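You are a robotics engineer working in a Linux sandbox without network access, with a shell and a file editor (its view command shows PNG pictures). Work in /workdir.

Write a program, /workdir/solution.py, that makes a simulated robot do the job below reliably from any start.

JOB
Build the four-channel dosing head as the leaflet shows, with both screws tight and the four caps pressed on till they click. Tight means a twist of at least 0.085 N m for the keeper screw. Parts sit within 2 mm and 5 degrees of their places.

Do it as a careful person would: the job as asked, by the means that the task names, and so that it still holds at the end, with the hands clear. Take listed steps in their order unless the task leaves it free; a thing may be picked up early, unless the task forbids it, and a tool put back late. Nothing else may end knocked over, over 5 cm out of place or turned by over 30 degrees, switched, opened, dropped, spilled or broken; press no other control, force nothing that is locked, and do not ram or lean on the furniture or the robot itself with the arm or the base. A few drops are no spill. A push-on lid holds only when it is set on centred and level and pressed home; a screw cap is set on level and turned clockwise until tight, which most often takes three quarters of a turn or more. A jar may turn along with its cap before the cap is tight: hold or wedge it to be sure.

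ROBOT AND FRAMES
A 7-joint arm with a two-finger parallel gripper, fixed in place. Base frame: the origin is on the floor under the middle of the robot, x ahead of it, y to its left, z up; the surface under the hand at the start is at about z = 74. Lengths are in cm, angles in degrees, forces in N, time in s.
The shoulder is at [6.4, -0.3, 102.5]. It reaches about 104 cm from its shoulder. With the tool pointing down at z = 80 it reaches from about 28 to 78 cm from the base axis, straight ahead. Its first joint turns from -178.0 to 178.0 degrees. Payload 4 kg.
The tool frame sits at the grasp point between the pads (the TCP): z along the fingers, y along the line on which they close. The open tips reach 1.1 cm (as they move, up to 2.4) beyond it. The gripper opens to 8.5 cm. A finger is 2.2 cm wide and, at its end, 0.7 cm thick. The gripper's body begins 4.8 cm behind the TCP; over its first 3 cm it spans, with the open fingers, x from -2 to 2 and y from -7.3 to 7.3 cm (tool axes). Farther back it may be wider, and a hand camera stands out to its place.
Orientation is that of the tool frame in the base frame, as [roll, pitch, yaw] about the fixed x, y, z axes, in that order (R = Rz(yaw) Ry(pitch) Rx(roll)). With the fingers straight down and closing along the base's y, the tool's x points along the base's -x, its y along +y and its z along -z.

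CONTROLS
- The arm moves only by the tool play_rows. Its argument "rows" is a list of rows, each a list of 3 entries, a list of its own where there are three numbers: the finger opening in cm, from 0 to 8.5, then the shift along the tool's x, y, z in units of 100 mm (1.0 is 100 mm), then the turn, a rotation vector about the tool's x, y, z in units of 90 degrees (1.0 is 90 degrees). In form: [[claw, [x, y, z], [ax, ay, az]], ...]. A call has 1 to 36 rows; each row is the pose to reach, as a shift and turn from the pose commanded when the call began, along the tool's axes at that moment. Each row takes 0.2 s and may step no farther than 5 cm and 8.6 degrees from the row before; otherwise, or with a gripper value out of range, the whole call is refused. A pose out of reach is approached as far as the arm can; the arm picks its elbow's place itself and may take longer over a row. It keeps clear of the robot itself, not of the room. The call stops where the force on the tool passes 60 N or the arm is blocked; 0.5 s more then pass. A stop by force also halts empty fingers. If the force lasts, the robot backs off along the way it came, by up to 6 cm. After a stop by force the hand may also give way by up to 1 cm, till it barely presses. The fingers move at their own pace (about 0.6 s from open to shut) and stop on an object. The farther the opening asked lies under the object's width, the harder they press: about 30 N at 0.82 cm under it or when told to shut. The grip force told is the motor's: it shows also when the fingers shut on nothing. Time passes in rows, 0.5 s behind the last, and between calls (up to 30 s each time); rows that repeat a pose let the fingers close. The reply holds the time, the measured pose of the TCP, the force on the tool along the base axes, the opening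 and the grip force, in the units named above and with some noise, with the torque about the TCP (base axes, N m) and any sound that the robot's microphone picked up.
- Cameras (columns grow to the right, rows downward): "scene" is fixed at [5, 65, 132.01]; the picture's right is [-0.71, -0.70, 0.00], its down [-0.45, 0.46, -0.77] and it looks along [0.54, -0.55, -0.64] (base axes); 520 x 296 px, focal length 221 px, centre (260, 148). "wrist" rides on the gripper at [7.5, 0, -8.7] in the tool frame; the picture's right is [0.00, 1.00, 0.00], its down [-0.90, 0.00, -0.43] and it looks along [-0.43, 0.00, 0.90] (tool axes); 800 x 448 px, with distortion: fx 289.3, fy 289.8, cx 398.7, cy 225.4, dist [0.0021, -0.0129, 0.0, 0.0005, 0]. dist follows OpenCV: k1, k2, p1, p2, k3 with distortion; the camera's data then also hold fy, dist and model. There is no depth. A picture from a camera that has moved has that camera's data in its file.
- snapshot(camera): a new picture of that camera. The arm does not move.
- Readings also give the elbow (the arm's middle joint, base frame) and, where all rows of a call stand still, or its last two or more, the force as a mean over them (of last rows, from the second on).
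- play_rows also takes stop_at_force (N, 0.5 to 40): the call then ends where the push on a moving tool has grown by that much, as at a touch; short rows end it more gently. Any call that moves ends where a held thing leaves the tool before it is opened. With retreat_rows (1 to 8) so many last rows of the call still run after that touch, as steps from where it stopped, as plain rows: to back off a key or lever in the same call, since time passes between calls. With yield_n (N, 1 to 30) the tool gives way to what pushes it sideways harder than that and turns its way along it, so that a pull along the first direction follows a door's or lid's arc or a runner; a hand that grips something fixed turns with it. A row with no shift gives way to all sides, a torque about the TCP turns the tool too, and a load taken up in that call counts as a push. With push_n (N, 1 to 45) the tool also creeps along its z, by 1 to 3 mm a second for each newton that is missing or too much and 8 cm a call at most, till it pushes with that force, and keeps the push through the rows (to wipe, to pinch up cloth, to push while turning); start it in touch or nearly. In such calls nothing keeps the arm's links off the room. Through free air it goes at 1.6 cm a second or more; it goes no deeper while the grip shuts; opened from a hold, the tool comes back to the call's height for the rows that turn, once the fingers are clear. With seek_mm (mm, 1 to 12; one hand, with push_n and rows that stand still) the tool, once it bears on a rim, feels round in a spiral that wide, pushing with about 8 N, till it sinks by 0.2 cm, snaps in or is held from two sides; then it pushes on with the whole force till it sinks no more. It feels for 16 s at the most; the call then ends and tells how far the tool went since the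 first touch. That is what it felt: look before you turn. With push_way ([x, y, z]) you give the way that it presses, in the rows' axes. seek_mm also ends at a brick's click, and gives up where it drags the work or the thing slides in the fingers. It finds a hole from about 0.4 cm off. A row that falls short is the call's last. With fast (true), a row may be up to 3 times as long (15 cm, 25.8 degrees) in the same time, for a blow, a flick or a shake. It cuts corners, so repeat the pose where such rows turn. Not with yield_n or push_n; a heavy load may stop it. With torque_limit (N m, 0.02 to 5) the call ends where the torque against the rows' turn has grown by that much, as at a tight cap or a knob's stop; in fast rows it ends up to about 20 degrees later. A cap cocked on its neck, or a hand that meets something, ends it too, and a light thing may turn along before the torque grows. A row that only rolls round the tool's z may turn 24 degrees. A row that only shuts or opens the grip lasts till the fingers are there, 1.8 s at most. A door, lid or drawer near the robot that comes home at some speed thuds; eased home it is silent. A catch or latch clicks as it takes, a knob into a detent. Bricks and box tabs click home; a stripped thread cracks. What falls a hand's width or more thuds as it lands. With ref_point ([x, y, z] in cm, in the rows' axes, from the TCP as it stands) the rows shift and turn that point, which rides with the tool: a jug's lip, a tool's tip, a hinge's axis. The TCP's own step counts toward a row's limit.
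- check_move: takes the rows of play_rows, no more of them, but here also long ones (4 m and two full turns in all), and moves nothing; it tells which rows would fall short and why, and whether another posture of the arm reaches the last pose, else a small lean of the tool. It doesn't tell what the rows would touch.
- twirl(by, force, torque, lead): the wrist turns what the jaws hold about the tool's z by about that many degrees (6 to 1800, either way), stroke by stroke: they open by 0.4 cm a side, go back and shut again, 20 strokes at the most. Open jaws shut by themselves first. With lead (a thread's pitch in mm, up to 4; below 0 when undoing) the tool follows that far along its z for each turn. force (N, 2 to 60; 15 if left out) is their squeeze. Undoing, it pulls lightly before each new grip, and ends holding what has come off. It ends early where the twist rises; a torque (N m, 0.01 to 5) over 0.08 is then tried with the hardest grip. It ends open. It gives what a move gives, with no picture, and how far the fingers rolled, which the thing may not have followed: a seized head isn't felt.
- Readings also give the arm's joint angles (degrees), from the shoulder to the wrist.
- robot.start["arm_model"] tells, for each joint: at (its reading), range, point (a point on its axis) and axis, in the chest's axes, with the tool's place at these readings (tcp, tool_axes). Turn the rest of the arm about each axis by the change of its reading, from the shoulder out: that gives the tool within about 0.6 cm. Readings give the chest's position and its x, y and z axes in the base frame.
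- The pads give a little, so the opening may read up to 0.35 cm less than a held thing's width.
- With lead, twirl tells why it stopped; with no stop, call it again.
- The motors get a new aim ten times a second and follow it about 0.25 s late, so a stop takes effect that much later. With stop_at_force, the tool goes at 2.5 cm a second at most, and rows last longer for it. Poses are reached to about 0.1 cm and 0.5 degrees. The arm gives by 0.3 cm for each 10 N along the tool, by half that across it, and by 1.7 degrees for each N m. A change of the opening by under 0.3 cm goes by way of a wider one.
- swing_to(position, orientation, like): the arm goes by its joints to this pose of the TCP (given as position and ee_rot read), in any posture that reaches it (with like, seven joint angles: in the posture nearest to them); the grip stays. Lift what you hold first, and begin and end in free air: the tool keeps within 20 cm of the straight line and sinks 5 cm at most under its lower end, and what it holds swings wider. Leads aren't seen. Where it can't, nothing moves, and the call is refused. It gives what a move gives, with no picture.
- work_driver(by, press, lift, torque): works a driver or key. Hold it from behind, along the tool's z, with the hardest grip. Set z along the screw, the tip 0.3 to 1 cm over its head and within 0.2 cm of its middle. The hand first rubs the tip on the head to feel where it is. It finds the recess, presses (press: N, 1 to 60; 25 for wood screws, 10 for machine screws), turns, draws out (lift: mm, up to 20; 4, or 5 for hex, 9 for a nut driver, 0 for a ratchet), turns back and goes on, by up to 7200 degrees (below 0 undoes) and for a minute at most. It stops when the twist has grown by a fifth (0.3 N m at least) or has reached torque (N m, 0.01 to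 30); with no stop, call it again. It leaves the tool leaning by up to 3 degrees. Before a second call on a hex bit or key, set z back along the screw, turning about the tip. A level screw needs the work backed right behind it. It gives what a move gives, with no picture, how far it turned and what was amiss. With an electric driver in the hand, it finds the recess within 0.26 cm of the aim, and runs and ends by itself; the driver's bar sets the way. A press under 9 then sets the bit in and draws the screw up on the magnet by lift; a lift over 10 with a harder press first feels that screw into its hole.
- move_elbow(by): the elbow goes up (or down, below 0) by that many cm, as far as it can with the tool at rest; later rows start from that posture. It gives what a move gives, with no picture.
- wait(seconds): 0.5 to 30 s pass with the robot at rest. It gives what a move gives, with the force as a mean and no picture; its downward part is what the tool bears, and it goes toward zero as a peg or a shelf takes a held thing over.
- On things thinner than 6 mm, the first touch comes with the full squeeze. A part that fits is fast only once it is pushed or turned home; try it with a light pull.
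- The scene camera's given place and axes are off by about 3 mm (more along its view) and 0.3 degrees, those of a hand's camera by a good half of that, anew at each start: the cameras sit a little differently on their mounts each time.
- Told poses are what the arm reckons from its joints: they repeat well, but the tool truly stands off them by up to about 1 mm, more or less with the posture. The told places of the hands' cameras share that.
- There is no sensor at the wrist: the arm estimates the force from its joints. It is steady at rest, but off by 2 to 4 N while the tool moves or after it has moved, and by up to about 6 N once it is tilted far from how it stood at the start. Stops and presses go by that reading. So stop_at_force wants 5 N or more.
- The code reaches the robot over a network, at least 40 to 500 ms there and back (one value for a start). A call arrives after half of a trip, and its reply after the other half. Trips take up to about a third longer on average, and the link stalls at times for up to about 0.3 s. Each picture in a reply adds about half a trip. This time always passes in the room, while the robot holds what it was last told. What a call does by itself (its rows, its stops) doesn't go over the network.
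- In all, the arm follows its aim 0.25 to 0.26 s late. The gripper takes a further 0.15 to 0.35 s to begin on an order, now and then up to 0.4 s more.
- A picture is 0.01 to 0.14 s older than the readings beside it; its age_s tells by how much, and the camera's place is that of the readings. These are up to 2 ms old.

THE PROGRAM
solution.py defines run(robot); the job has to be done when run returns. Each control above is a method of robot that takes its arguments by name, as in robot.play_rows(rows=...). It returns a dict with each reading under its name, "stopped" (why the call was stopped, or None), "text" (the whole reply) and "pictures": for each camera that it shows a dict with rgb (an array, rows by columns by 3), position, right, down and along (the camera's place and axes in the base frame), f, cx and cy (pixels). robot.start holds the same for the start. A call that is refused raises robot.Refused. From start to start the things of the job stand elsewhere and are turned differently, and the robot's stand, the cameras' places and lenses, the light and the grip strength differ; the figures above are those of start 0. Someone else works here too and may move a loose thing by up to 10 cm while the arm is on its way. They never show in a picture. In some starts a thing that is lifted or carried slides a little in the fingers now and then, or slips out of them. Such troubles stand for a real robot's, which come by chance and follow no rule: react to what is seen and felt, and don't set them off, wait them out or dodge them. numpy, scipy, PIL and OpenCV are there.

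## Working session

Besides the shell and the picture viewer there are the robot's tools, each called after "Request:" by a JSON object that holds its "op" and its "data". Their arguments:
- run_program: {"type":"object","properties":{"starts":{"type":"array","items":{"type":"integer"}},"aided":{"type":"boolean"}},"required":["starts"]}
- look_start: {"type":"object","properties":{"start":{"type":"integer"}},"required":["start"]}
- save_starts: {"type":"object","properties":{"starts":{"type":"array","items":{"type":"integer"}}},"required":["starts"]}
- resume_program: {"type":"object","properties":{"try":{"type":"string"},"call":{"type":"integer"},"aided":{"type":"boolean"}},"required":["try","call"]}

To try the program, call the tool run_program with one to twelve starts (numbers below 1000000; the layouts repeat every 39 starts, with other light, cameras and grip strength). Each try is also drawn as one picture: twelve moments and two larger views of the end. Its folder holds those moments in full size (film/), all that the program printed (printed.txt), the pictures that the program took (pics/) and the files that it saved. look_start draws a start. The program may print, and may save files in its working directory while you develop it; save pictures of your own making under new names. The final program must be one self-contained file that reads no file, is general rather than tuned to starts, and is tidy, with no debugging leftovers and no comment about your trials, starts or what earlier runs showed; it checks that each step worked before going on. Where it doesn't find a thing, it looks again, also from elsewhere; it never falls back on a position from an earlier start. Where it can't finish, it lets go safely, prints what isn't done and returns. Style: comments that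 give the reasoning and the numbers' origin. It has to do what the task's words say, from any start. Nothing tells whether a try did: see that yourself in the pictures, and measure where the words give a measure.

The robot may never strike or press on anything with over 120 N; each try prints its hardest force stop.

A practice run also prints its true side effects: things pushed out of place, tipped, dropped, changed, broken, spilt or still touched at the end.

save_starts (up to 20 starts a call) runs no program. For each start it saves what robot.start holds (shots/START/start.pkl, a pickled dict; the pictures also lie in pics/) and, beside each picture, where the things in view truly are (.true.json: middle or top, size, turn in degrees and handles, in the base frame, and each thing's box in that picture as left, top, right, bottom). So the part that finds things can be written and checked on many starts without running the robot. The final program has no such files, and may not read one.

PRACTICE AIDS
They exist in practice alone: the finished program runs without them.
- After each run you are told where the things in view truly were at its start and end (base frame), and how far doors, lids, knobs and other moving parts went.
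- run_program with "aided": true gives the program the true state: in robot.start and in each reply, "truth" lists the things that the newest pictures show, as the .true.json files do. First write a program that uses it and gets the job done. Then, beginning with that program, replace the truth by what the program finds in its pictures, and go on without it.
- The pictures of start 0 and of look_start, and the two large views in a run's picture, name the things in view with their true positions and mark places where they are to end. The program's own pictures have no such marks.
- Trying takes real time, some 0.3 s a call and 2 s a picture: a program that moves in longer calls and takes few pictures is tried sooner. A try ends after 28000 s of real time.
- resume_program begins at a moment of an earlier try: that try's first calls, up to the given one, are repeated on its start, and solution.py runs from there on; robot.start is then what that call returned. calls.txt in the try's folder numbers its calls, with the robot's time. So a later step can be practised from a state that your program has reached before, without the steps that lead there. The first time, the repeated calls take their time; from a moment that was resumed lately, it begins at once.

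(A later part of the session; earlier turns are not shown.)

```bash
cd /workdir; cat src/a_geom.py src/b_view.py src/c_fit.py
```

```text
import collections
import functools
import itertools

import cv2
import numpy as np
from scipy import ndimage
from scipy.spatial.transform import Rotation

# ---------------------------------------------------------------- geometry
UP = np.array([0.0, 0.0, 1.0])
FLIP = np.diag([1.0, -1.0, -1.0])   # tool pointing down, its x along the base's x


def vec(*v):
    return np.array(v, float)


def norm(v):
    return float(np.linalg.norm(v))


def unit(v):
    return np.asarray(v, float) / norm(v)


def wrap(angle):
    return (angle + 180.0) % 360.0 - 180.0


def turn(rotvec):
    """Rotation matrix of a rotation vector in degrees."""
    return Rotation.from_rotvec(rotvec, degrees=True).as_matrix()


def rotvec(R):
    return Rotation.from_matrix(R).as_rotvec(degrees=True)


def spin(yaw):
    return turn([0.0, 0.0, yaw])


def heading(v):
    return float(np.degrees(np.arctan2(v[1], v[0])))


def flat(yaw):
    """Level unit vector with this heading."""
    return vec(np.cos(np.radians(yaw)), np.sin(np.radians(yaw)), 0.0)


def at_height(p, z):
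    return vec(p[0], p[1], z)


def angle(a, b):
    return float(np.degrees(np.arctan2(norm(np.cross(a, b)), np.dot(a, b))))


def shortest_turn(a, b):
    """The smallest rotation that takes direction a to direction b."""
    axis = np.cross(a, b)
    if norm(axis) < 1e-9:
        return np.eye(3)
    return turn(unit(axis) * angle(a, b))


def tool_down(yaw, pitch=0.0):
    """Fingers down and closing level, the camera's side toward yaw, the tips leaning that way by pitch."""
    return spin(yaw) @ FLIP @ turn([0.0, pitch, 0.0])


def lying(yaw, rise=0.0):
    """A part on its side: its top toward yaw and raised by rise, its x level."""
    return spin(yaw + 90) @ turn([90 - rise, 0.0, 0.0])


def grid(*ranges):
    return np.array(list(itertools.product(*ranges)), float)


def yaw_and_lean(R):
    """Split a tool orientation into a lean (level rotation vector) applied after a plain tool_down(yaw)."""
    lean = shortest_turn(-UP, R[:, 2])
    return heading((lean.T @ R)[:, 0]), rotvec(lean)


class Frame:
    """A rigid pose: place p, axes R."""

    def __init__(self, p, R=None):
        self.p = np.array(p, float)
        self.R = np.eye(3) if R is None else np.array(R, float)

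    def __matmul__(self, other):
        return Frame(self.p + self.R @ other.p, self.R @ other.R)

    def inverse(self):
        return Frame(-self.R.T @ self.p, self.R.T)

    def world(self, local):
        return np.asarray(local, float) @ self.R.T + self.p

    def local(self, world):
        return (np.asarray(world, float) - self.p) @ self.R

    def shifted(self, by):
        return Frame(self.p + by, self.R)

    @property
    def yaw(self):
        return heading(self.R[:, 0])


# ---------------------------------------------------------------- colours
WOOD = vec(170, 132, 90)   # pictures are balanced so that the bench shows this colour


def balanced(rgb):
    """Take out the colour cast and the exposure, going by the wooden bench."""
    red, green, blue = rgb[::4, ::4].reshape(-1, 3).T
    brown = (red > 1.1 * green) & (red < 1.6 * green) & (green > 1.15 * blue) & (green < 1.9 * blue) & (red > 60)
    if brown.sum() < 300:
        return rgb
    return rgb * (WOOD / np.median([red[brown], green[brown], blue[brown]], axis=1)).astype(np.float32)


def ramp(x, zero, one):
    return np.clip((x - zero) / (one - zero), 0, 1)


def materials(rgb):
    """How far each pixel is of each material, 0 to 1. Colour ratios hold in the shade too; wood has
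    log(red / green) = 0.25 and log(green / blue) = 0.38, and the limits lie between it and the paints."""
    red, green, blue = np.moveaxis(np.log(np.maximum(rgb, 0) + 8), -1, 0)
    rg, gb, warmth = red - green, green - blue, red - blue
    plain = ramp(warmth, 0.48, 0.28) * ramp(warmth, -0.5, -0.3) * ramp(np.abs(rg), 0.35, 0.25)
    return {"wood": ramp(warmth, 0.34, 0.44) * ramp(rg, 0.52, 0.42) * ramp(gb, 0.7, 0.6) * ramp(rgb[..., 0], 45, 65),
            "yellow": ramp(gb, 0.55, 1.0) * ramp(rg, 0.55, 0.45) * ramp(rg, -0.1, 0.0) * ramp(rgb[..., 0], 50, 70),
            "blue": ramp(warmth, -0.4, -0.9) * ramp(gb, 0.0, -0.15),
            "red": ramp(rg, 0.48, 0.62) * ramp(gb, 0.5, 0.35) * ramp(rgb[..., 0], 50, 70),
            "green": ramp(rg, -0.15, -0.35) * ramp(gb, 0.05, 0.2),
            "black": np.maximum(plain * ramp(rgb[..., 0], 125, 100), ramp(rgb.max(-1), 60, 45)),
            "steel": plain}


# Tints: measures of a colour that are high on a part and low beside it, for finding its edges.
def bright(c):
    return c[..., 2]


def dull(c):
    return -c[..., 0]


def unwooden(c):
    """Steel, grey or white against wood; a ratio, so that the edges of shadows do not show."""
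    return 100 * (c[..., 2] + 15) / (np.maximum(c[..., 0], 0) + 15)


def greyness(c):
    """The bar's grey top against wood, shadow and black alike."""
    return 2 * c[..., 2] - c[..., 0]


def blueness(c):
    return c[..., 2] - c[..., 0]


def yellowness(c):
    return c[..., 1] - 1.45 * c[..., 2]


def redness(c):
    return c[..., 0] - 1.6 * c[..., 1]


def greenness(c):
    return c[..., 1] - c[..., 0]


def unlike(c):
    """Any colour against that at the outer end of each line; hue counts more than shade, which shadows change."""
    logs = np.log(np.maximum(c, 0) + 30)
    change = logs - logs[..., -1:, :]
    shade = change.mean(-1)
    return 50 * np.tanh(np.hypot(np.linalg.norm(change - shade[..., None], axis=-1) / 0.25, shade / 0.6))


# ---------------------------------------------------------------- pictures
class View:
    """One picture with its camera; fix is the correction of the told camera pose."""

    def __init__(self, picture, fix=None):
        self.rgb = balanced(np.asarray(picture["rgb"], np.float32))
        axes = np.array([picture["right"], picture["down"], picture["along"]], float).T
        self.told = Frame(picture["position"], Rotation.from_matrix(axes).as_matrix())
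        self.cam = self.told @ fix if fix else self.told
        self.focal = vec(picture["f"], picture.get("fy", picture["f"]))
        self.centre = vec(picture["cx"], picture["cy"])
        self.dist = np.array(picture.get("dist", np.zeros(5)), float)
        self.free = np.pad(np.ones(np.array(self.rgb.shape[:2]) - 4, np.uint8), 2)   # 0 where the room is hidden

    def outside(self, solids):
        """The mask of what convex solids (corner points in the base frame) do not cover."""
        mask = np.ones_like(self.free)
        for corners in solids:
            hull = cv2.convexHull(np.rint(self.pixel(corners)).astype(np.int32))
            cv2.fillConvexPoly(mask, hull, 0)
            cv2.polylines(mask, [hull], True, 0, 2)
        return mask

    def hide(self, solids):
        self.free &= self.outside(solids)

    def changes(self, old, level):
        """How far each pixel differs from an earlier picture taken from the same place."""
        rows, cols = np.indices(self.free.shape)
        uv = old.pixel(self.on_level(np.dstack([cols, rows]), level))
        now, then = (np.log(np.maximum(cv2.GaussianBlur(rgb, (0, 0), 0.7), 0) + 30) for rgb in (self.rgb, old.colour_at(uv)))
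        # The pictures may lie a pixel apart, and the exposure may differ.
        then += np.median((now - then)[::8, ::8], axis=(0, 1))
        near = np.ones((3, 3), np.uint8)
        beyond = np.maximum(now - cv2.dilate(then, near), cv2.erode(then, near) - now).max(-1)
        return ramp(beyond, 0.05, 0.13) * self.lookup(old.free, uv, cv2.INTER_NEAREST)

    def pixel(self, points, cam=None):
        q = (cam or self.cam).local(points)
        depth = np.maximum(q[..., 2], 1e-3)
        # Far outside the picture the distortion polynomial folds back; clipping keeps such points outside.
        x, y = np.clip(q[..., 0] / depth, -1.7, 1.7), np.clip(q[..., 1] / depth, -1.1, 1.1)
        k1, k2, p1, p2, k3 = self.dist
        r2 = x * x + y * y
        gain = 1 + r2 * (k1 + r2 * (k2 + r2 * k3))
        bent = np.stack([x * gain + 2 * p1 * x * y + p2 * (r2 + 2 * x * x),
                         y * gain + p1 * (r2 + 2 * y * y) + 2 * p2 * x * y], -1)
        return bent * self.focal + self.centre

    def ray(self, uv):
        K = np.array([[self.focal[0], 0, self.centre[0]], [0, self.focal[1], self.centre[1]], [0, 0, 1]])
        uv = np.asarray(uv, float)
        xy = cv2.undistortPoints(uv.reshape(-1, 1, 2), K, self.dist).reshape(-1, 2)
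        return (np.c_[xy, np.ones(len(xy))] @ self.cam.R.T).reshape(uv.shape[:-1] + (3,))

    def on_level(self, uv, z):
        d = self.ray(uv)
        return self.cam.p + d * ((z - self.cam.p[2]) / d[..., 2:])

    @staticmethod
    def lookup(image, uv, mode):
        places = uv.reshape(len(uv) if uv.ndim > 2 else 1, -1, 2).astype(np.float32)
        out = cv2.remap(image, places, None, mode, borderMode=cv2.BORDER_CONSTANT, borderValue=0)
        return out.reshape(uv.shape[:-1] + image.shape[2:])

    def colour_at(self, uv):
        return self.lookup(self.rgb, uv, cv2.INTER_CUBIC)

    def free_at(self, uv):
        return self.lookup(self.free, uv, cv2.INTER_NEAREST) > 0

    def colour(self, points):
        return self.colour_at(self.pixel(points))

    def sees(self, points):
        return self.free_at(self.pixel(points))

    def scale(self, point):
        """Pixels per cm at a point."""
        return self.focal[0] / self.cam.local(point)[2]


class Map:
    """A picture redrawn on a plane (a Frame's x-y plane), so that sizes can be given in cm."""

    def __init__(self, view, plane, half_x, half_y, res):
        self.plane, self.res, self.half = plane, res, vec(half_x, half_y)
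        cols, rows = np.meshgrid(np.arange(int(2 * half_x * res) + 1), np.arange(int(2 * half_y * res) + 1))
        self.points = self.world(np.stack([cols, rows], -1))
        self.rgb = np.clip(view.colour(self.points), 0, 255)
        self.seen = view.sees(self.points)
        self.grey = self.rgb.mean(2)

    def world(self, col_row):
        xy = np.asarray(col_row, float) / self.res - self.half
        return self.plane.world(np.concatenate([xy, np.zeros(xy.shape[:-1] + (1,))], -1))

    def ring_mean(self, image, inner, outer):
        n = int(np.ceil(outer * self.res))
        r = np.hypot(*np.mgrid[-n:n + 1, -n:n + 1]) / self.res
        kernel = ((r >= inner) & (r <= outer)).astype(np.float32)
        return cv2.filter2D(image.astype(np.float32), -1, kernel / kernel.sum())

    def peaks(self, score, least, apart, most=60):
        """Local maxima of a score image, best first, as (score, world point)."""
        top = ndimage.maximum_filter(score, size=int(2 * apart * self.res) | 1)
        rows, cols = np.nonzero((score >= top) & (score > least))
        order = np.argsort(-score[rows, cols])[:most]
        return [(float(score[rows[i], cols[i]]), self.points[rows[i], cols[i]]) for i in order]


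# ---------------------------------------------------------------- fitting outlines to pictures
class Outline:
    """Points on a part's edges, in its own frame: rows of place, outward way and the edge's own way."""

    def __init__(self, rows):
        self.rows = np.array(rows, float).reshape(-1, 3, 3)
        self.points, self.normals, self.tangents = self.rows.transpose(1, 0, 2)

    def __add__(self, other):
        return Outline(np.r_[self.rows, other.rows])

    def only(self, keep):
        return Outline(self.rows[keep])


def rim(radius, z=0.0, x=0.0, hole=False, n=24):
    ways = [flat(a) for a in np.arange(n) * 360.0 / n]
    return Outline([[w * radius + [x, 0, z], -w if hole else w, np.cross(UP, w)] for w in ways])


def holes(xs, radius, z=0.0, n=24):
    return Outline([rim(radius, z, x, True, n).rows for x in xs])


def openings(view, frame, xs, radius, thickness):
    """The arcs of a plate's upper and lower hole rims between which a view sees through it."""
    eye, seen = frame.local(view.cam.p), Outline([])
    for x, (z, other) in itertools.product(xs, ((0, -thickness), (-thickness, 0))):
        ring = rim(radius, z, x, hole=True)
        through = ring.points + (ring.points - eye) * (other - z) / (z - eye[2])
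        seen += ring.only(np.hypot(through[:, 0] - x, through[:, 1]) < radius - 0.02)
    return seen


def rectangle(length, width, z=0.0, corner=0.45, step=0.3):
    rows = []
    for side in (-1, 1):
        for x in np.linspace(-length / 2 + corner, length / 2 - corner, int(length / step)):
            rows.append([[x, side * width / 2, z], [0, side, 0], [1, 0, 0]])
        for y in np.linspace(-width / 2 + corner, width / 2 - corner, int(2 * width / step)):
            rows.append([[side * length / 2, y, z], [side, 0, 0], [0, 1, 0]])
    return Outline(rows)


def drum(radius, low, high, x=0.0):
    """Corner points of an upright cylinder."""
    return np.r_[rim(radius, low, x, n=36).points, rim(radius, high, x, n=36).points]


def block(length, width, low, high, corner=0.0, edge=0.0):
    """Corner points of a box; its upright edges are rounded by corner, the level ones by edge."""
    points = []
    for bend in np.radians([0, 30, 60, 90] if edge else [0]):
        inset, drop = edge * (1 - np.cos(bend)), edge * (1 - np.sin(bend))
        for way in map(flat, np.arange(7.5, 360, 15.0)):
            p = np.sign(way) * [length / 2 - corner, width / 2 - corner, 0] + way * (corner - inset)
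            points += [p + UP * (low + drop), p + UP * (high - drop)]
    return np.array(points)


def filled(corners, step):
    """Points all through a convex solid, about step apart."""
    pairs = np.array(list(itertools.combinations(corners, 2)))
    points = np.concatenate([corners] + [pairs[:, 0] * f + pairs[:, 1] * (1 - f) for f in np.linspace(0, 1, 24)])
    return points[np.unique(np.floor(points / step), axis=0, return_index=True)[1]]


def distance_from(solid, points):
    """Signed distance of points from an upright drum (a solid as long as it is wide) or block."""
    middle, half = (solid.max(0) + solid.min(0)) / 2, np.ptp(solid, axis=0) / 2
    out = np.abs(points - middle) - half
    if abs(half[0] - half[1]) < 0.01:
        out = np.c_[np.hypot(*(points - middle)[:, :2].T) - half[0], out[:, 2]]
    return np.linalg.norm(np.maximum(out, 0), axis=1) + np.minimum(out.max(1), 0)


def silhouette(view, frame, solids, hidden_by=(), spacing=2.0):
    """The outer outline that convex solids (corner points in a frame) show, a point every few pixels."""
    eye = frame.local(view.cam.p)
    shown = [view.pixel(frame.world(s)).astype(np.float32) for s in list(solids) + list(hidden_by)]
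    hulls = [cv2.convexHull(uv, returnPoints=False)[:, 0] for uv in shown]
    rows = []
    for i, solid in enumerate(solids):
        ring = np.r_[hulls[i], hulls[i][0]]
        run = np.r_[0, np.cumsum(np.linalg.norm(np.diff(shown[i][ring], axis=0), axis=1))]
        marks = np.arange(spacing / 2, run[-1], max(spacing, run[-1] / 160))
        k = np.searchsorted(run, marks) - 1
        first, tangents = solid[ring[k]], solid[ring[k + 1]] - solid[ring[k]]
        points = first + tangents * ((marks - run[k]) / (run[k + 1] - run[k]))[:, None]
        tangents /= np.linalg.norm(tangents, axis=1, keepdims=True)
        normals = np.cross(tangents, points - eye)
        normals /= np.linalg.norm(normals, axis=1, keepdims=True)
        normals *= np.sign((normals * (points - solid.mean(0))).sum(1))[:, None]
        others = [shown[j][hull] for j, hull in enumerate(hulls) if j != i]
        rows += [row for row, uv in zip(zip(points, normals, tangents), view.pixel(frame.world(points)))
                 if all(cv2.pointPolygonTest(other, tuple(uv), True) < -1 for other in others)]
    return Outline(rows)


def crossings(view, frame, outline):
    """An outline's pixels, and the outward way across the edge at each."""
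    points = frame.world(outline.points)
    uv = view.pixel(points)
    along = view.pixel(points + 0.01 * outline.tangents @ frame.R.T) - uv
    across = along[:, ::-1] * [1, -1] / np.maximum(np.linalg.norm(along, axis=1, keepdims=True), 1e-9)
    return uv, across * np.sign(((view.pixel(points + 0.01 * outline.normals @ frame.R.T) - uv) * across).sum(1))[:, None]


def search(views, frames, shifts, shape):
    """Try each frame at each shift; return the pose whose outline shows most contrast."""
    best = (-np.inf, None)
    for frame in frames:
        score = np.zeros(len(shifts))
        for view in views:
            moves = (view.pixel(frame.p + shifts) - view.pixel(frame.p))[:, None, None]
            for outline, tint in shape(view, frame):
                if len(outline.rows):
                    uv, across = (a[::2, None] for a in crossings(view, frame, outline))
                    pairs = uv + across * [[-2.0], [2.0]] + moves   # two pixels within and without
                    fall = -np.diff(tint(view.colour_at(pairs)))[..., 0]
                    score += ((np.clip(fall / 35, -0.5, 1) - 0.3) * view.free_at(pairs).all(-1)).sum(1)
        best = max(best, (score.max(), frame.shifted(shifts[score.argmax()])), key=lambda found: found[0])
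    return best[1]


def trace(view, frame, outline, tint, reach):
    """Find each outline point's edge within reach (cm): where tint(colour) falls fastest going outward.

    Returns which points are in clear view, which have an edge, those edges' pixels and their outward normals."""
    uv, across = crossings(view, frame, outline)
    step = 0.35   # pixels
    n = int(reach * view.scale(frame.world(outline.points.mean(0))) / step) + 5
    line = uv[:, None] + across[:, None] * (np.arange(-n, n + 1) * step)[:, None]
    fall = -ndimage.gaussian_filter1d(tint(view.colour_at(line)), 1.5, axis=1, order=1, mode="nearest")
    fall *= ndimage.minimum_filter1d(view.free_at(line), 5, axis=1)
    best = fall[:, 4:-4].argmax(1) + 4
    before, peak, after = (fall[np.arange(len(best)), best + k] for k in (-1, 0, 1))
    shift = np.clip((before - after) / np.minimum(2 * (before - 2 * peak + after), -1e-6), -1, 1)
    # A fall of one grey level a step is a contrast of about seven levels, well over the pictures' grain.
    clear = view.free_at(line[:, n - 4:n + 5]).all(1)
    found = clear & (peak > 1.0) & (peak >= before) & (peak >= after)
    edge = uv + across * ((best - n + shift) * step)[:, None]
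    return clear, found, edge[found], across[found]


def moved(frame, x):
    """A frame shifted by x[:3] (cm) and turned by x[3:6] (degrees), in its own axes."""
    return frame @ Frame(x[:3], turn(x[3:6]))


def fit(views, frame, shape, slack, reaches=(0.4, 0.2, 0.1), mount_slack=(0,) * 6, swell=0.3):
    """Move a frame till a part's edges lie on those in the pictures.

    shape(view, frame) lists (outline, tint) pairs. slack is how far each of the frame's six freedoms is
    expected to be off (0 holds it); with mount_slack the views' cameras are corrected too.
    Returns the frame and the share of visible edge points that agree with it."""
    cams = [view.cam for view in views]
    # Blur shifts an edge toward its dark side by a part of a pixel, so each outline may swell (pixels).
    slack = np.r_[slack, mount_slack, [swell] * len(shape(views[0], frame))]
    free = np.nonzero(slack)[0]
    x = np.zeros(len(slack))
    for reach in reaches:
        now = moved(frame, x)
        sets, visible = [], 0
        for view, cam in zip(views, cams):
            for k, (outline, tint) in enumerate(shape(view, now)):
                if len(outline.rows):
                    clear, found, uv, across = trace(view, now, outline, tint, reach)
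                    sets.append((view, cam, k, outline.points[found], uv, across))
                    visible += clear.sum()
        if sum(len(s[3]) for s in sets) < 8:
            return frame, 0.0

        def misses(y):
            x[free] = y * slack[free]
            pose, mount = moved(frame, x), Frame(x[6:9], turn(x[9:12]))
            return np.concatenate([((v.pixel(pose.world(p), cam @ mount) - uv) * n).sum(1) + x[12 + k]
                                   for v, cam, k, p, uv, n in sets])

        y = x[free] / slack[free]
        for soft in (reach * views[0].scale(frame.p) / 3, 0.4):
            y = robust_solve(misses, y, max(soft, 0.4))
        agree = (np.abs(misses(y)) < 0.8).sum() / visible
        for view, cam in zip(views, cams):
            view.cam = moved(cam, x[6:12])
    return moved(frame, x), float(agree)


def robust_solve(misses, y, soft, rounds=5):
    """Gauss-Newton on pixel misses with Cauchy weights; y is in units of its expected size."""
    for _ in range(rounds):
        r = misses(y)
        J = np.array([misses(y + 1e-3 * e) - r for e in np.eye(len(y))]).T / 1e-3
        w = 1 / (1 + (r / soft) ** 2)
        y = y - np.linalg.solve(J.T @ (J * w[:, None]) + np.eye(len(y)), J.T @ (w * r) + y)
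    return y
```

```bash
cd /workdir; cat src/d_hand.py src/e_stand.py
```

```text
# ---------------------------------------------------------------- the arm and its hand
CAMERA = vec(7.5, 0.0, -8.7)                   # its place in the tool frame
UPPER_ARM, FOREARM, WRIST = 42.1, 31.4, 31.0   # from the arm model: shoulder-elbow, elbow-wrist, wrist-TCP
WIDE_OPEN = 8.5
HALF_PAD = 1.1                                 # half a finger's width


class Trouble(Exception):
    """A step went wrong in a way that another attempt may put right."""


class Blocked(Trouble):
    """The arm did not get where it was sent."""


class Unfinished(Exception):
    """A step cannot be done."""


def tip_reach(gap):
    """How far the fingertips stand beyond the TCP: they swing on links, from 2.4 cm shut to 1.1 cm open."""
    return np.sqrt(5.7 ** 2 - (gap / 2 - 0.6) ** 2) - 3.3


def hand_solids(gap):
    """Convex solids (corner points in the tool frame) round the fingers and the palm, as the camera shows them."""
    y, z = gap / 2, tip_reach(gap)
    profiles = [(HALF_PAD, [(y, z), (y + 0.7, z), (y + 0.7, z - 3.8), (y, z - 3.8)]),
                (1.0, [(y + 0.6, z - 0.9), (y + 1.25, z - 0.9), (y + 1.3, z - 4.0), (y + 0.6, z - 4.0)]),
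                (1.3, [(y + 0.1, z - 3.6), (y + 1.5, z - 3.4), (y + 3.6, z - 4.1), (7.6, -6.5), (0.9, -6.5)]),
                (2.0, [(0.0, -4.8), (y / 2 + 5.2, -4.8), (7.3, -7.8), (0.0, -7.8)])]
    return [np.array([[x, side * y, z] for x in (-half, half) for y, z in profile])
            for half, profile in profiles for side in (-1, 1)]


@functools.lru_cache(maxsize=None)
def finger_points(gap):
    return np.concatenate([filled(solid, 0.6) for solid in hand_solids(gap)[:4]])


@functools.lru_cache(maxsize=None)
def body_points(gap):
    """Points all over the hand behind its fingers: knuckles, palm, camera, camera module and wrist."""
    boxes = [grid((5.2, 9.8), (-2.3, 2.3), (-6.6, -11.0)), grid((4.5, 10.0), (-4.5, 4.5), (-13.0, -18.0))]
    return np.concatenate([filled(solid, 1.3) for solid in hand_solids(gap)[4:] + boxes]
                          + [rim(4.6, z, n=16).points for z in range(-8, -38, -2)])


def hand_points(gap):
    return np.r_[finger_points(round(gap, 1)), body_points(round(gap, 1))]


def camera_at(eye, yaw, pitch=0.0):
    R = tool_down(yaw, pitch)
    return Frame(eye - R @ CAMERA, R)


def straight(start, goal, step):
    """Poses along a straight line, as far apart as rows may be (8.6 degrees) or step."""
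    twist = rotvec(start.R.T @ goal.R)
    n = int(np.ceil(max(norm(goal.p - start.p) / step, norm(twist) / 7.5, 1)))
    return [Frame(start.p + (goal.p - start.p) * k / n, start.R @ turn(twist * k / n)) for k in range(1, n + 1)]


class Hand:
    def __init__(self, robot):
        self.robot, self.reply = robot, robot.start
        self.shoulder = robot.start["chest position"] + vec(robot.start["arm_model"]["point"][0][0], 0, 0)
        self.opening = WIDE_OPEN
        self.holding = self.clicked = False
        self.fix = None   # how the camera truly sits on its mount

    @property
    def pose(self):
        return Frame(self.reply["position"], Rotation.from_euler("xyz", self.reply["ee_rot"], degrees=True).as_matrix())

    @property
    def gap(self):
        return self.reply["finger_gap"]

    def call(self, control, **arguments):
        """Use a control. Returns why it was cut short, or None."""
        try:
            self.reply = getattr(self.robot, control)(**arguments)
        except self.robot.Refused as refusal:
            raise Trouble("%s was refused: %s" % (control, refusal))
        stopped = self.reply["stopped"]
        self.clicked |= "snap" in self.reply["text"]
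        if self.holding and "left the tool" in (stopped or ""):
            self.reply = self.robot.wait(seconds=1.0)   # emptied fingers need a moment to shut
        if self.holding and self.gap < 0.15:
            self.holding = False
            raise Trouble("the part slipped out of the fingers")
        return stopped

    def look(self):
        view = View(self.robot.snapshot(camera="wrist")["pictures"]["wrist"], self.fix)
        view.hide([self.pose.world(solid) for solid in hand_solids(self.gap)])
        return view

    def bearing(self, p):
        return heading(p - self.shoulder)

    def posture(self, pose):
        """The seven joint angles for a pose with the elbow straight up, or None if the elbow would be near a stop."""
        wrist = pose.world([0, 0, -WRIST]) - self.shoulder
        span, out = norm(wrist), flat(heading(wrist))
        if not 28 < span < 71.5:
            return None
        rise = np.arcsin(wrist[2] / span)
        upper, lower = (rise + side * np.arccos((span ** 2 + a ** 2 - b ** 2) / (2 * span * a))
                        for side, a, b in ((1, UPPER_ARM, FOREARM), (-1, FOREARM, UPPER_ARM)))
        forearm, left = out * np.cos(lower) + UP * np.sin(lower), np.cross(UP, out)
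        x, _, z = pose.R.T
        hinge = np.cross(forearm, z)
        return [heading(wrist), 90 - np.degrees(upper), 0.0, np.degrees(upper - lower),
                heading([hinge @ left, -z @ left]), angle(forearm, z), heading([x @ np.cross(z, hinge), x @ hinge])]

    def reaches(self, pose):
        """Whether the arm gets there with its wrist joints clear of their stops (117 and 175) and of lying in line."""
        q = self.posture(pose)
        return q is not None and abs(q[4]) < 100 and 20 < q[5] < 108 and abs(q[6]) < 160

    def within_reach(self, pose):
        """The pose, its fingers leaned outward (or inward) just as far as the arm needs to get there."""
        axis = np.cross(flat(self.bearing(pose.p)), UP)
        leaned = (Frame(pose.p, turn(axis * lean * side) @ pose.R) for lean in range(0, 45, 4) for side in (1, -1))
        return next((q for q in leaned if self.reaches(q)), pose)

    def arc(self, start, goal):
        """Poses from start to goal round the shoulder, along which the wrist never rolls through its stop."""
        def polar(pose, roll):
            yaw, lean = yaw_and_lean(pose.R)
            bearing = self.bearing(pose.p)
            twist = roll + wrap(yaw - bearing - roll)
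            return np.r_[norm((pose.p - self.shoulder)[:2]), bearing, pose.p[2], twist, spin(-bearing) @ lean]

        def pose_at(c):
            return Frame(at_height(self.shoulder + c[0] * flat(c[1]), c[2]), turn(spin(c[1]) @ c[4:]) @ tool_down(c[1] + c[3]))

        a, b = polar(start, self.reply["joint angles"][6]), polar(goal, (self.posture(goal) or [0])[-1])
        fine = [pose_at(a + (b - a) * f) for f in np.linspace(0, 1, 9)]
        rows = max(max(norm(q.p - p.p) / 3.0, norm(rotvec(p.R.T @ q.R)) / 7.5) for p, q in zip(fine, fine[1:]))
        return [pose_at(a + (b - a) * f) for f in np.linspace(0, 1, int(np.ceil(8 * rows)) + 2)]

    def play(self, poses, **options):
        """Go through poses, one row each. Returns why the call was cut short, or None."""
        here = self.pose
        rows = [[self.opening, (here.local(q.p) / 10).tolist(), (rotvec(here.R.T @ q.R) / 90).tolist()] for q in poses]
        return self.call("play_rows", rows=rows, **options)

    def follow(self, poses):
        """Go through free air."""
        for first in range(0, len(poses), 36):
            batch = poses[first:first + 36]
            stopped = self.play(batch)
            if stopped or norm(self.pose.p - batch[-1].p) > 1.0:
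                raise Blocked("a move fell short: %s" % stopped)

    def line(self, goal, step=2.5):
        self.follow(straight(self.pose, goal, step) + [goal])

    def rise(self, by, step=2.0):
        self.line(self.pose.shifted(UP * by), step)

    def feel(self, way, step, force):
        """Move by way till something pushes back with force; returns whether it did.

        A stop comes 0.25 s late and the arm gives 0.3 cm for 10 N, so each 0.1 cm of step adds 4 N."""
        poses = straight(self.pose, self.pose.shifted(way), step)
        return any(self.play(poses[first:first + 36], stop_at_force=force) for first in range(0, len(poses), 36))

    def land(self, goal, point, tolerance=0.05):
        """Come down on a pose so that a point of the tool is within tolerance of its place, sideways.

        Friction in the joints leaves up to 1 mm, the same each time for the same approach; so it is repeated."""
        lead = UP + 0.25 * np.cross(UP, flat(self.bearing(goal.p)))
        aim = goal
        for _ in range(3):
            self.follow(straight(self.pose, aim.shifted(lead), 2.0) + [aim.shifted(lead * f) for f in (1, 0.7, 0.4, 0.15, 0, 0)])
            error = goal.world(point) - self.pose.world(point)
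            if norm(error[:2]) < tolerance:
                break
            aim = Frame(self.pose.p + 0.6 * error, self.pose.R)

    def straighten(self, goal):
        """Swing by the joints to a pose, with the elbow straight up."""
        angles = Rotation.from_matrix(goal.R).as_euler("xyz", degrees=True)
        self.call("swing_to", position=goal.p.tolist(), orientation=angles.tolist(), like=list(map(float, self.posture(goal))))

    def open(self, opening):
        self.opening, self.holding = opening, False
        self.play([self.pose] * 3)

    def grip(self):
        """Shut the fingers with their full force. Returns whether they hold something."""
        self.open(0.0)
        self.holding = self.gap > 0.2
        return self.holding


# ---------------------------------------------------------------- the stand
# Sizes are in cm, measured on the parts. The stand's frame lies in the middle of its beam's top face, x along it.
BEAM_HEIGHT = 9.2                      # over the bench
CHANNELS = (-4.5, -1.5, 1.5, 4.5)
SCREW_HOLES = (-6.9, 6.9)
RODS = (-8.8, 8.8)
ROD_TOP = 6.4
NOMINAL_BENCH = 74.0                   # from the brief; the touch on the beam replaces it
BASE_HEIGHT, REST_HEIGHT = 1.6, 1.2    # the stand's base; the rests that the plate and the bar come on
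BASE = block(21, 11, -BEAM_HEIGHT, BASE_HEIGHT - BEAM_HEIGHT)
GANTRY = ([block(20, 3.6, -3, 0)] + [block(2.6, 3.6, -BEAM_HEIGHT, 0) + [x, 0, 0] for x in (-8.7, 8.7)]
          + [drum(0.4, 0, ROD_TOP, x) for x in RODS])


def spot_stand(view):
    """Find the stand in one picture by its row of four dark holes in a bright beam. Returns (score, frame) or None."""
    level = NOMINAL_BENCH + BEAM_HEIGHT
    top = Map(view, Frame(view.on_level(view.centre - [0, 55], level)), 45, 45, 7)
    inner, outer = top.ring_mean(top.grey, 0, 0.5), top.ring_mean(top.grey, 0.9, 1.35)
    spread = np.sqrt(np.maximum(top.ring_mean(top.grey ** 2, 0.9, 1.35) - outer ** 2, 0))
    darkness = (outer - inner - spread) / (outer + 10) * (top.ring_mean(top.seen, 0, 1.4) > 0.99)
    spots = [p for _, p in top.peaks(darkness, 0.12, 1.0)]
    found = []
    for a, b in itertools.combinations(spots, 2):
        if abs(norm(a - b) - 9) < 0.35 and all(min(norm(p - a - (b - a) * f) for p in spots) < 0.3 for f in (1 / 3, 2 / 3)):
            frame = Frame((a + b) / 2, spin(heading(b - a)))
            margins = view.colour(frame.world([[x, y, 0] for x in range(-8, 9) for y in (-1.25, 1.25)]))
            found.append((np.percentile(margins.min(1), 20), frame))
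    return max((f for f in found if f[0] > 60), key=lambda f: f[0], default=None)


def beam_shape(view, frame):
    return [(rectangle(20, 3.6), bright)]


def bare_beam_shape(view, frame):
    return beam_shape(view, frame) + [(holes(CHANNELS, 0.7), bright)]
```

```bash
cd /workdir; cat src/f_chart.py src/g_parts.py
```

```text
# ---------------------------------------------------------------- the survey of the bench
Lump = collections.namedtuple("Lump", "vote place way size")


class Chart:
    """What many pictures agree on, in a grid of cells over the bench.

    A point of a part shows that part's material in every picture; a point in the air does so in a few at most."""
    RES = 4                                   # cells a cm
    CORNER = vec(-50, -28)                    # in the bench frame, which lies under the stand's
    SIZE = vec(100, 68)
    LEVELS = np.arange(0.25, 11.5, 0.5)       # up to the driver's handle, the highest loose thing

    def __init__(self, views, bench, on_stand):
        """on_stand: the solids of the stand's upper part and of what is mounted on it, in the base frame."""
        self.views, self.bench = views, bench
        self.x, self.y = np.meshgrid(*[c + np.arange(s * self.RES + 1) / self.RES for c, s in zip(self.CORNER, self.SIZE)])
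        self.points = bench.world(np.dstack([self.x, self.y, 0 * self.x]))
        self.past_stand = [view.free & view.outside(on_stand) for view in views]
        shares = [materials(view.rgb) for view in views]
        votes = self.vote([np.dstack(list(share.values())) for share in shares], self.LEVELS)
        self.votes = {name: votes[..., i] for i, name in enumerate(shares[0])}
        self.bare = self.votes["wood"][0] > 0.3
        self.gone = np.zeros_like(self.bare)
        self._find_obstacles()

    def vote(self, images, levels):
        """The mean of what each view's image shows at each cell of each level."""
        weight = np.full((len(levels),) + self.x.shape + (1,), 1e-3, np.float32)
        total = np.zeros(weight.shape[:-1] + images[0].shape[2:], np.float32)
        for view, image, past_stand in zip(self.views, images, self.past_stand):
            for k, z in enumerate(levels):
                uv, rays = view.pixel(self.points + UP * z), self.points + UP * z - view.cam.p
                seen = view.lookup(past_stand if z < BEAM_HEIGHT else view.free, uv, cv2.INTER_NEAREST)
                # Steep views count most: in them one thing seldom hides another.
                steep = (seen * (rays[..., 2] ** 2 / (rays ** 2).sum(-1)) ** 2).astype(np.float32)[..., None]
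                total[k] += view.lookup(image.astype(np.float32), uv, cv2.INTER_LINEAR) * steep
                weight[k] += steep
        return total / weight * (weight > 0.3)

    def _disc(self, radius):
        n = int(radius * self.RES)
        return (np.hypot(*np.mgrid[-n:n + 1, -n:n + 1]) <= radius * self.RES).astype(np.uint8)

    def _wider_than(self, mask, width):
        return cv2.morphologyEx(mask.astype(np.uint8), cv2.MORPH_OPEN, self._disc(width / 2)) > 0

    def _find_obstacles(self):
        """Give each footprint a height by its width, and reckon every point's distance from the result."""
        covered = cv2.morphologyEx((~self.bare).astype(np.uint8), cv2.MORPH_CLOSE, self._disc(0.3)) > 0
        wide = self._wider_than(covered, 4.6)
        stand = (np.abs(self.x) < 11) & (np.abs(self.y) < 6)   # it is known better than the chart can show it
        # Only the leaflet and the floor are wider than the stand's base, or run out of the chart.
        vast = self._wider_than(np.pad(covered, 14 * self.RES, constant_values=True), 13)
        vast = vast[14 * self.RES:-14 * self.RES, 14 * self.RES:-14 * self.RES]
        vast = ndimage.binary_dilation(vast, iterations=3 * self.RES, mask=self._wider_than(covered, 2.0))
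        self.open_bench = ~ndimage.binary_dilation(vast, iterations=3) & ~stand
        height = np.where(wide, 5.0, 2.2 * (covered & ~self.gone))   # holders; loose parts and their rests
        painted = sum(self.votes[name] for name in ("yellow", "blue", "green")) > 0.6
        tops = (painted * (self.LEVELS[:, None, None] + 1.0)).max(0) * ~self.gone
        height = np.maximum(height, tops) * self.open_bench
        # The leaflet leans away from the robot at 60 degrees and is 27 cm high.
        leaflet = vast & (self.y > 5)
        self.height = np.maximum(height, leaflet * np.minimum(np.cumsum(leaflet, 0) / self.RES * 1.8 + 0.5, 27))
        air = np.arange(0.25, 32, 0.5)[:, None, None] > ndimage.maximum_filter(self.height, 2)[::2, ::2]
        self.distance = (ndimage.distance_transform_edt(air, sampling=0.5) - 0.25).astype(np.float32)
        self.elbow_room = ndimage.distance_transform_edt((self.height == 0) & self.open_bench) / self.RES

    def forget(self, points):
        """Take a part's footprint off the chart."""
        mask = np.zeros_like(self.gone)
        mask[self.cell(points)] = True
        self.gone |= ndimage.binary_dilation(mask, self._disc(0.8))
        self._find_obstacles()

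    def cell(self, points):
        """Row and column under points of the base frame."""
        col, row = np.moveaxis((self.bench.local(points)[..., :2] - self.CORNER) * self.RES, -1, 0)
        return tuple(np.clip(np.rint(i), 0, n - 1).astype(int) for i, n in zip((row, col), self.x.shape))

    def clearance(self, points):
        q = (self.bench.local(points) - np.r_[self.CORNER, 0.25]) / 0.5
        return ndimage.map_coordinates(self.distance, q.T[::-1], order=1, mode="nearest")

    def _peaks(self, score, least):
        top = ndimage.maximum_filter(score, size=2 * self.RES + 1)
        rows, cols = np.nonzero((score >= top) & (score > least) & self.open_bench)
        return sorted(zip(rows, cols), key=lambda cell: -score[cell])

    def _mean(self, image, kernel):
        return cv2.filter2D(image, -1, (kernel / kernel.sum()).astype(np.float32))

    def blobs(self, material):
        """The middles of compact painted things, at any height."""
        smooth = ndimage.gaussian_filter(self.votes[material], (0.8, 1.4, 1.4))
        found = []
        for cell in self._peaks(smooth.max(0), 0.5):
            column = smooth[(slice(None),) + cell]
            core = np.maximum(column - 0.8 * column.max(), 0)
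            found.append(self.points[cell] + UP * (core @ self.LEVELS / core.sum()))
        return found

    def lumps(self, images):
        """The solid lumps that the images agree on, up to the top of the stand, best first."""
        levels = np.arange(0.25, BEAM_HEIGHT + ROD_TOP + 1, 0.5)
        votes = ndimage.gaussian_filter(self.vote([image[..., None] for image in images], levels)[..., 0], (0.4, 0.7, 0.7))
        labels, _ = ndimage.label(votes > 0.45)
        found = []
        for number, box in enumerate(ndimage.find_objects(labels), 1):
            part = votes[box] * (labels[box] == number)
            k, row, col = np.nonzero(part > 0.8 * part.max())
            places = self.points[row + box[1].start, col + box[2].start] + UP * levels[k + box[0].start, None]
            middle = np.average(places, axis=0, weights=part[k, row, col])
            way = np.linalg.svd((places - middle)[:, :2], full_matrices=False)[2][0]
            found.append(Lump(float(part.max()), middle, heading(way), np.ptp(places[:, :2] @ way)))
        return sorted(found, key=lambda lump: -lump.vote)

    def spots(self, material, z, radius):
        """Small round things that stand by themselves, as (point at height z, how much black is at their foot)."""
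        votes = self.votes[material][int(z / 0.5)]
        around = self._disc(radius + 1.2).astype(int)
        core = self._disc(radius + 0.45)
        around -= np.pad(core, (len(around) - len(core)) // 2)
        score = ndimage.gaussian_filter(self._mean(votes, self._disc(radius - 0.15)) - 2 * self._mean(votes, around), 0.7)
        black = self._mean(self.votes["black"][1], self._disc(0.7))
        return [(self.points[cell] + UP * z, black[cell]) for cell in self._peaks(score, 0.3)]

    def slab(self, material, length, width, heights):
        """The best place for a box of one material with none of it round about, as (score, frame)."""
        n = int((length / 2 + 2) * self.RES)
        rows, cols = np.mgrid[-n:n + 1, -n:n + 1] / self.RES
        best = (0.0, None)
        for yaw in range(0, 180, 3):
            way = flat(yaw)
            out = np.maximum(np.abs(cols * way[0] + rows * way[1]) - length / 2, np.abs(rows * way[0] - cols * way[1]) - width / 2)
            inside, margin = out < 0, (out > 0) & (out < 1.2)
            kernel = (inside / inside.sum() - margin / margin.sum()).astype(np.float32)
            for z in heights:
                score = cv2.filter2D(self.votes[material][int(z / 0.5)], -1, kernel) * self.open_bench
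                cell = np.unravel_index(score.argmax(), score.shape)
                if score[cell] > best[0]:
                    best = (float(score[cell]), Frame(self.points[cell] + UP * z, self.bench.R @ spin(yaw)))
        return best


# ---------------------------------------------------------------- the parts
class Kind:
    """A kind of part. Its frame lies on top of its head, the piece that is gripped; z is up as it goes in.

    width    across the grip                      depth   how far down the fingertips go
    floor    how far down they may go at most     length  down to its lowest point
    rest     its height over the bench at first   seat    its height over the beam when it is home
    stroke   how far it goes in"""
    round, long = True, False
    body = ()                          # head and body are lists of convex solids
    along = 2                          # its long axis
    offsets = (0.0,)                   # places along its x where it may be gripped
    pitches = (0, 7, 14, 20, 26, 32)   # how far the hand may lean about the fingers' closing line
    slack = (0.6, 0.6, 0.1, 0, 0, 0)   # how far a sighting may be off, as fit takes it
    shortfall = 0.55                   # it may be let go this far above its seat, which allows for a slide in the fingers
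    top, touch_gap, press = 0.0, 0.0, 6   # its top's height, and the opening and force that it is pressed home with
    # When it has fallen: the slope of its axis on a level floor, the depths at which it may be taken, and for
    # the grip that stands it up, the depth at which the pads end and the least lean toward its tip.
    rise, holds, pinch, least_pitch = 0, (), 0.0, 45

    @property
    def solids(self):
        return list(self.head) + list(self.body)

    def points(self):
        return np.concatenate([filled(solid[::1 + len(solid) // 24], 0.4) for solid in self.solids])

    @property
    def middle(self):
        """The middle of its head."""
        return UP * self.head[0][:, 2].min() / 2

    @property
    def blob(self):
        """The middle of what shows of it in the chart."""
        return self.middle

    def shape(self, view, frame):
        """What it is measured by where it stands."""
        return [(silhouette(view, frame, self.head, self.body), self.tint)]

    def whole_shape(self, view, frame):
        """What it is measured by when it lies anyhow, on anything."""
        return self.shape(view, frame) + [(silhouette(view, frame, self.body, self.head), unlike)] * bool(self.body)

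    def attitudes(self, way):
        """The ways it may lie; way is the heading of its lump in the chart."""
        return [np.eye(3)] + [lying(yaw, rise) for yaw in range(0, 360, 8) for rise in (-40, -25, -10, 4, 18, 32, 46)]

    def upside_down(self, views, frame):
        return False

    def is_upright(self, part):
        return angle(part.R[:, 2], UP) < 14

    def turned(self, part, rotation):
        """The part turned about the middle of its head."""
        return Frame(part.world(self.middle) - rotation @ part.R @ self.middle, rotation @ part.R)

    def reversed(self, part):
        return self.turned(part, turn(part.R[:, 0] * 180))

    def settled(self, views, part):
        """Pictures give a slope to 10 degrees only; a part that is so near a way of resting has it."""
        axis = part.R[:, 2]
        for rest in [UP, -UP] + [lying(heading(axis), self.rise)[:, 2]] * (not self.long):
            if angle(axis, rest) < (14 if self.long else 22):
                part = self.turned(part, shortest_turn(axis, rest))
        if self.upside_down(views, part if part.R[2, 2] > 0 else self.reversed(part)):
            return self.reversed(part) if part.R[2, 2] > 0 else part
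        return part

    def standing(self, chart, points):
        return [Frame(at_height(p, chart.bench.p[2] + self.rest)) for p in points]


class Barrel(Kind):
    long, shortfall = True, 1.5
    width, depth, floor, length, rest, seat, stroke = 1.44, 1.2, 1.4, 7.7, 8.1, 1.7, 6.0
    head = (drum(0.72, -1.4, 0), drum(0.9, -1.7, -1.4))   # neck and flange
    body = (drum(0.62, -6.2, -1.7), drum(0.17, -7.7, -6.2))   # the clear tube and the needle
    tip = vec(0, 0, -6.2)
    rise, holds, pinch = 3, (0.7, 3.0, 5.2), 0.85

    def __init__(self, colour):
        self.material, self.name = colour, colour + " barrel"
        self.tint = {"blue": blueness, "yellow": yellowness}[colour]

    def tip_shape(self, view, frame):
        return [(silhouette(view, frame, self.body[:1], self.head + self.body[1:], 1.0), unlike)]

    def sightings(self, chart):
        # A barrel's neck is centred 7 cm over the bench, a plunger's collar 6 cm.
        return self.standing(chart, [p for p in chart.blobs(self.material) if p[2] - chart.bench.p[2] > 6.5])


class Plunger(Kind):
    long, shortfall = True, 1.5
    width, depth, floor, length, rest, seat, stroke, top = 1.48, 1.1, 1.2, 6.4, 6.8, 2.9, 5.2, 1.95
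    head = (drum(0.75, -1.2, 0),)
    tip = vec(0, 0, -6.4)
    rise, holds, pinch = 4, (0.6, -1.3, 3.0, 5.8), 1.15

    def __init__(self, colour):
        self.material, self.name = colour, colour + " plunger"
        self.tint, piston = {"blue": (blueness, 0.39), "yellow": (yellowness, 0.26)}[colour]
        self.body = (drum(piston, -6.4, -5.8), drum(piston - 0.05, -5.8, -1.2), drum(0.31, 0, self.top))

    def tip_shape(self, view, frame):
        return [(silhouette(view, frame, self.body[:1], self.head + self.body[1:], 1.0), bright)]

    def sightings(self, chart):
        return self.standing(chart, [p for p in chart.blobs(self.material) if 4.5 < p[2] - chart.bench.p[2] <= 6.5])


class Screw(Kind):
    name, material = "screw", "steel"
    width, depth, floor, length, rest, seat, stroke = 1.0, 0.75, 1.0, 2.1, 2.1, 2.0, 1.0
    head, body = (drum(0.5, -0.6, 0),), (drum(0.3, -2.1, -0.6),)
    blob = vec(0, 0, -0.7)
    rise, holds, pinch, least_pitch = 10, (0.3, 1.3), 0.7, 53

    def shape(self, view, frame):
        return [(rim(0.48, n=32), unwooden)]   # only the head's top: its sides mirror what is around

    def whole_shape(self, view, frame):
        return [(silhouette(view, frame, self.solids, spacing=1.0), unlike)]

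    def attitudes(self, way):
        return [np.eye(3), FLIP] + [lying(yaw, 10) for yaw in range(0, 360, 12)]

    def sightings(self, chart):
        return self.standing(chart, [p for p, black in chart.spots("steel", 1.8, 0.5) if black < 0.45])


class Cap(Kind):
    name, material, press = "cap", "black", 12
    width, depth, floor, length, rest, seat, stroke = 1.6, 1.05, 1.3, 1.5, 1.5, 5.4, 1.0
    head = (drum(0.8, -1.5, 0),)
    tint = staticmethod(dull)
    holds, pinch, least_pitch = (0.75,), 0.62, 57

    def attitudes(self, way):
        return [np.eye(3)] + [lying(yaw) for yaw in range(0, 180, 10)]

    def upside_down(self, views, frame):
        """Then its bore shows, at about 0.6 of the rim's brightness."""
        if not self.is_upright(frame):
            return False
        shade = [[view.colour(frame.world(rim(r).points)).mean() for r in (0.15, 0.6)] for view in views]
        return np.mean([bore / (face + 1) for bore, face in shade]) < 0.8

    def sightings(self, chart):
        return self.standing(chart, [p for p, black in chart.spots("black", 1.0, 0.8) if black > 0.5])


class Slab(Kind):
    """A long part, gripped across its middle; it may lie aslant on something."""
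    round, along = False, 0
    offsets = (0.0, -1.5, 1.5, -3.0, 3.0)

    def is_upright(self, part):
        return True

    def settled(self, views, part):
        return part

    def attitudes(self, way):
        return [spin(way + yaw) @ turn([0, pitch, 0]) @ turn([roll, 0, 0])
                for yaw in (-6, -3, 0, 3, 6) for pitch in range(-48, 49, 6) for roll in (-22, 0, 22)]

    def sightings(self, chart):
        score, frame = chart.slab(self.material, self.span, self.width, self.levels)
        if score < 0.3:
            return []
        views = [v for v in chart.views if v.sees(frame.p) and unit(v.cam.p - frame.p)[2] > 0.75]
        frame = frame.shifted(-self.middle)
        return [fit(views, frame, self.shape, np.multiply(self.slack, 2), (1.0, 0.6, 0.3))[0]] if views else []


class Plate(Slab):
    name, material, span, levels = "keeper plate", "red", 15.8, (0.3, 0.8, 1.3, 1.8)
    width, depth, floor, length, rest, seat, stroke = 3.0, 0.58, 0.6, 0.6, 0.6, 0.9, 1.4
    head = (block(15.8, 3.0, -0.6, 0, 0.4),)
    slack = (0.6, 0.6, 0.4, 5, 3, 3)
    touch_gap = 1.8   # the fingertips pass the barrels' necks

    def shape(self, view, frame):
        return [(silhouette(view, frame, self.head), redness), (openings(view, frame, CHANNELS, 0.8, 0.6), redness)]


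class Bar(Slab):
    name, material, span, levels = "drive bar", "black", 20.0, (0.7, 1.7)
    width, depth, floor, length, rest, seat, stroke = 2.4, 0.85, 0.92, 1.0, 1.0, 3.9, 3.5
    head = (block(20, 2.4, -1.0, 0, 0.3),)
    slack = (0.6, 0.6, 0.4, 0.5, 3, 3)   # its narrow top tells little of its roll
    touch_gap = 1.0   # the fingertips pass the plungers' stems

    def shape(self, view, frame):
        return [(rectangle(20, 2.4), greyness), (holes(CHANNELS, 0.4) + holes(RODS, 0.5), greyness)]

    def whole_shape(self, view, frame):
        return [(silhouette(view, frame, self.head), unlike)] + self.shape(view, frame)[1:]


class Driver(Slab):
    name, material, span, levels = "hex driver", "green", 6.0, (10.0,)
    long, along, shortfall = True, 2, 1.0
    width, depth, floor, length, rest, stroke = 1.8, 2.2, 3.0, 10.78, 11.1, 3.1
    head = (block(6, 1.8, -2.2, 0, 0.3, 0.3), drum(0.55, -3.2, -2.2))   # handle and hub
    body = (drum(0.23, -10.78, -3.2),)
    tip = vec(0, 0, -10.78)
    tint = staticmethod(greenness)
    offsets, pitches = (0.0,), (0,)
    slack = (0.6, 0.6, 0.1, 0, 0, 3)
    rise, holds, pinch = 3, (1.1, 2.8, 4.5), 2.0
    is_upright, settled = Kind.is_upright, Kind.settled

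    def tip_shape(self, view, frame):
        return [(silhouette(view, frame, self.body, self.head, 1.0), unlike)]

    def attitudes(self, way):
        return [spin(way)] + Kind.attitudes(self, way)[1:]


BARRELS = {colour: Barrel(colour) for colour in ("blue", "yellow")}
PLUNGERS = {colour: Plunger(colour) for colour in ("blue", "yellow")}
PLATE, SCREW, DRIVER, BAR, CAP = Plate(), Screw(), Driver(), Bar(), Cap()
COLOURS = ("blue", "yellow", "yellow", "blue")   # the leaflet: wide syringes outside, narrow ones inside
```

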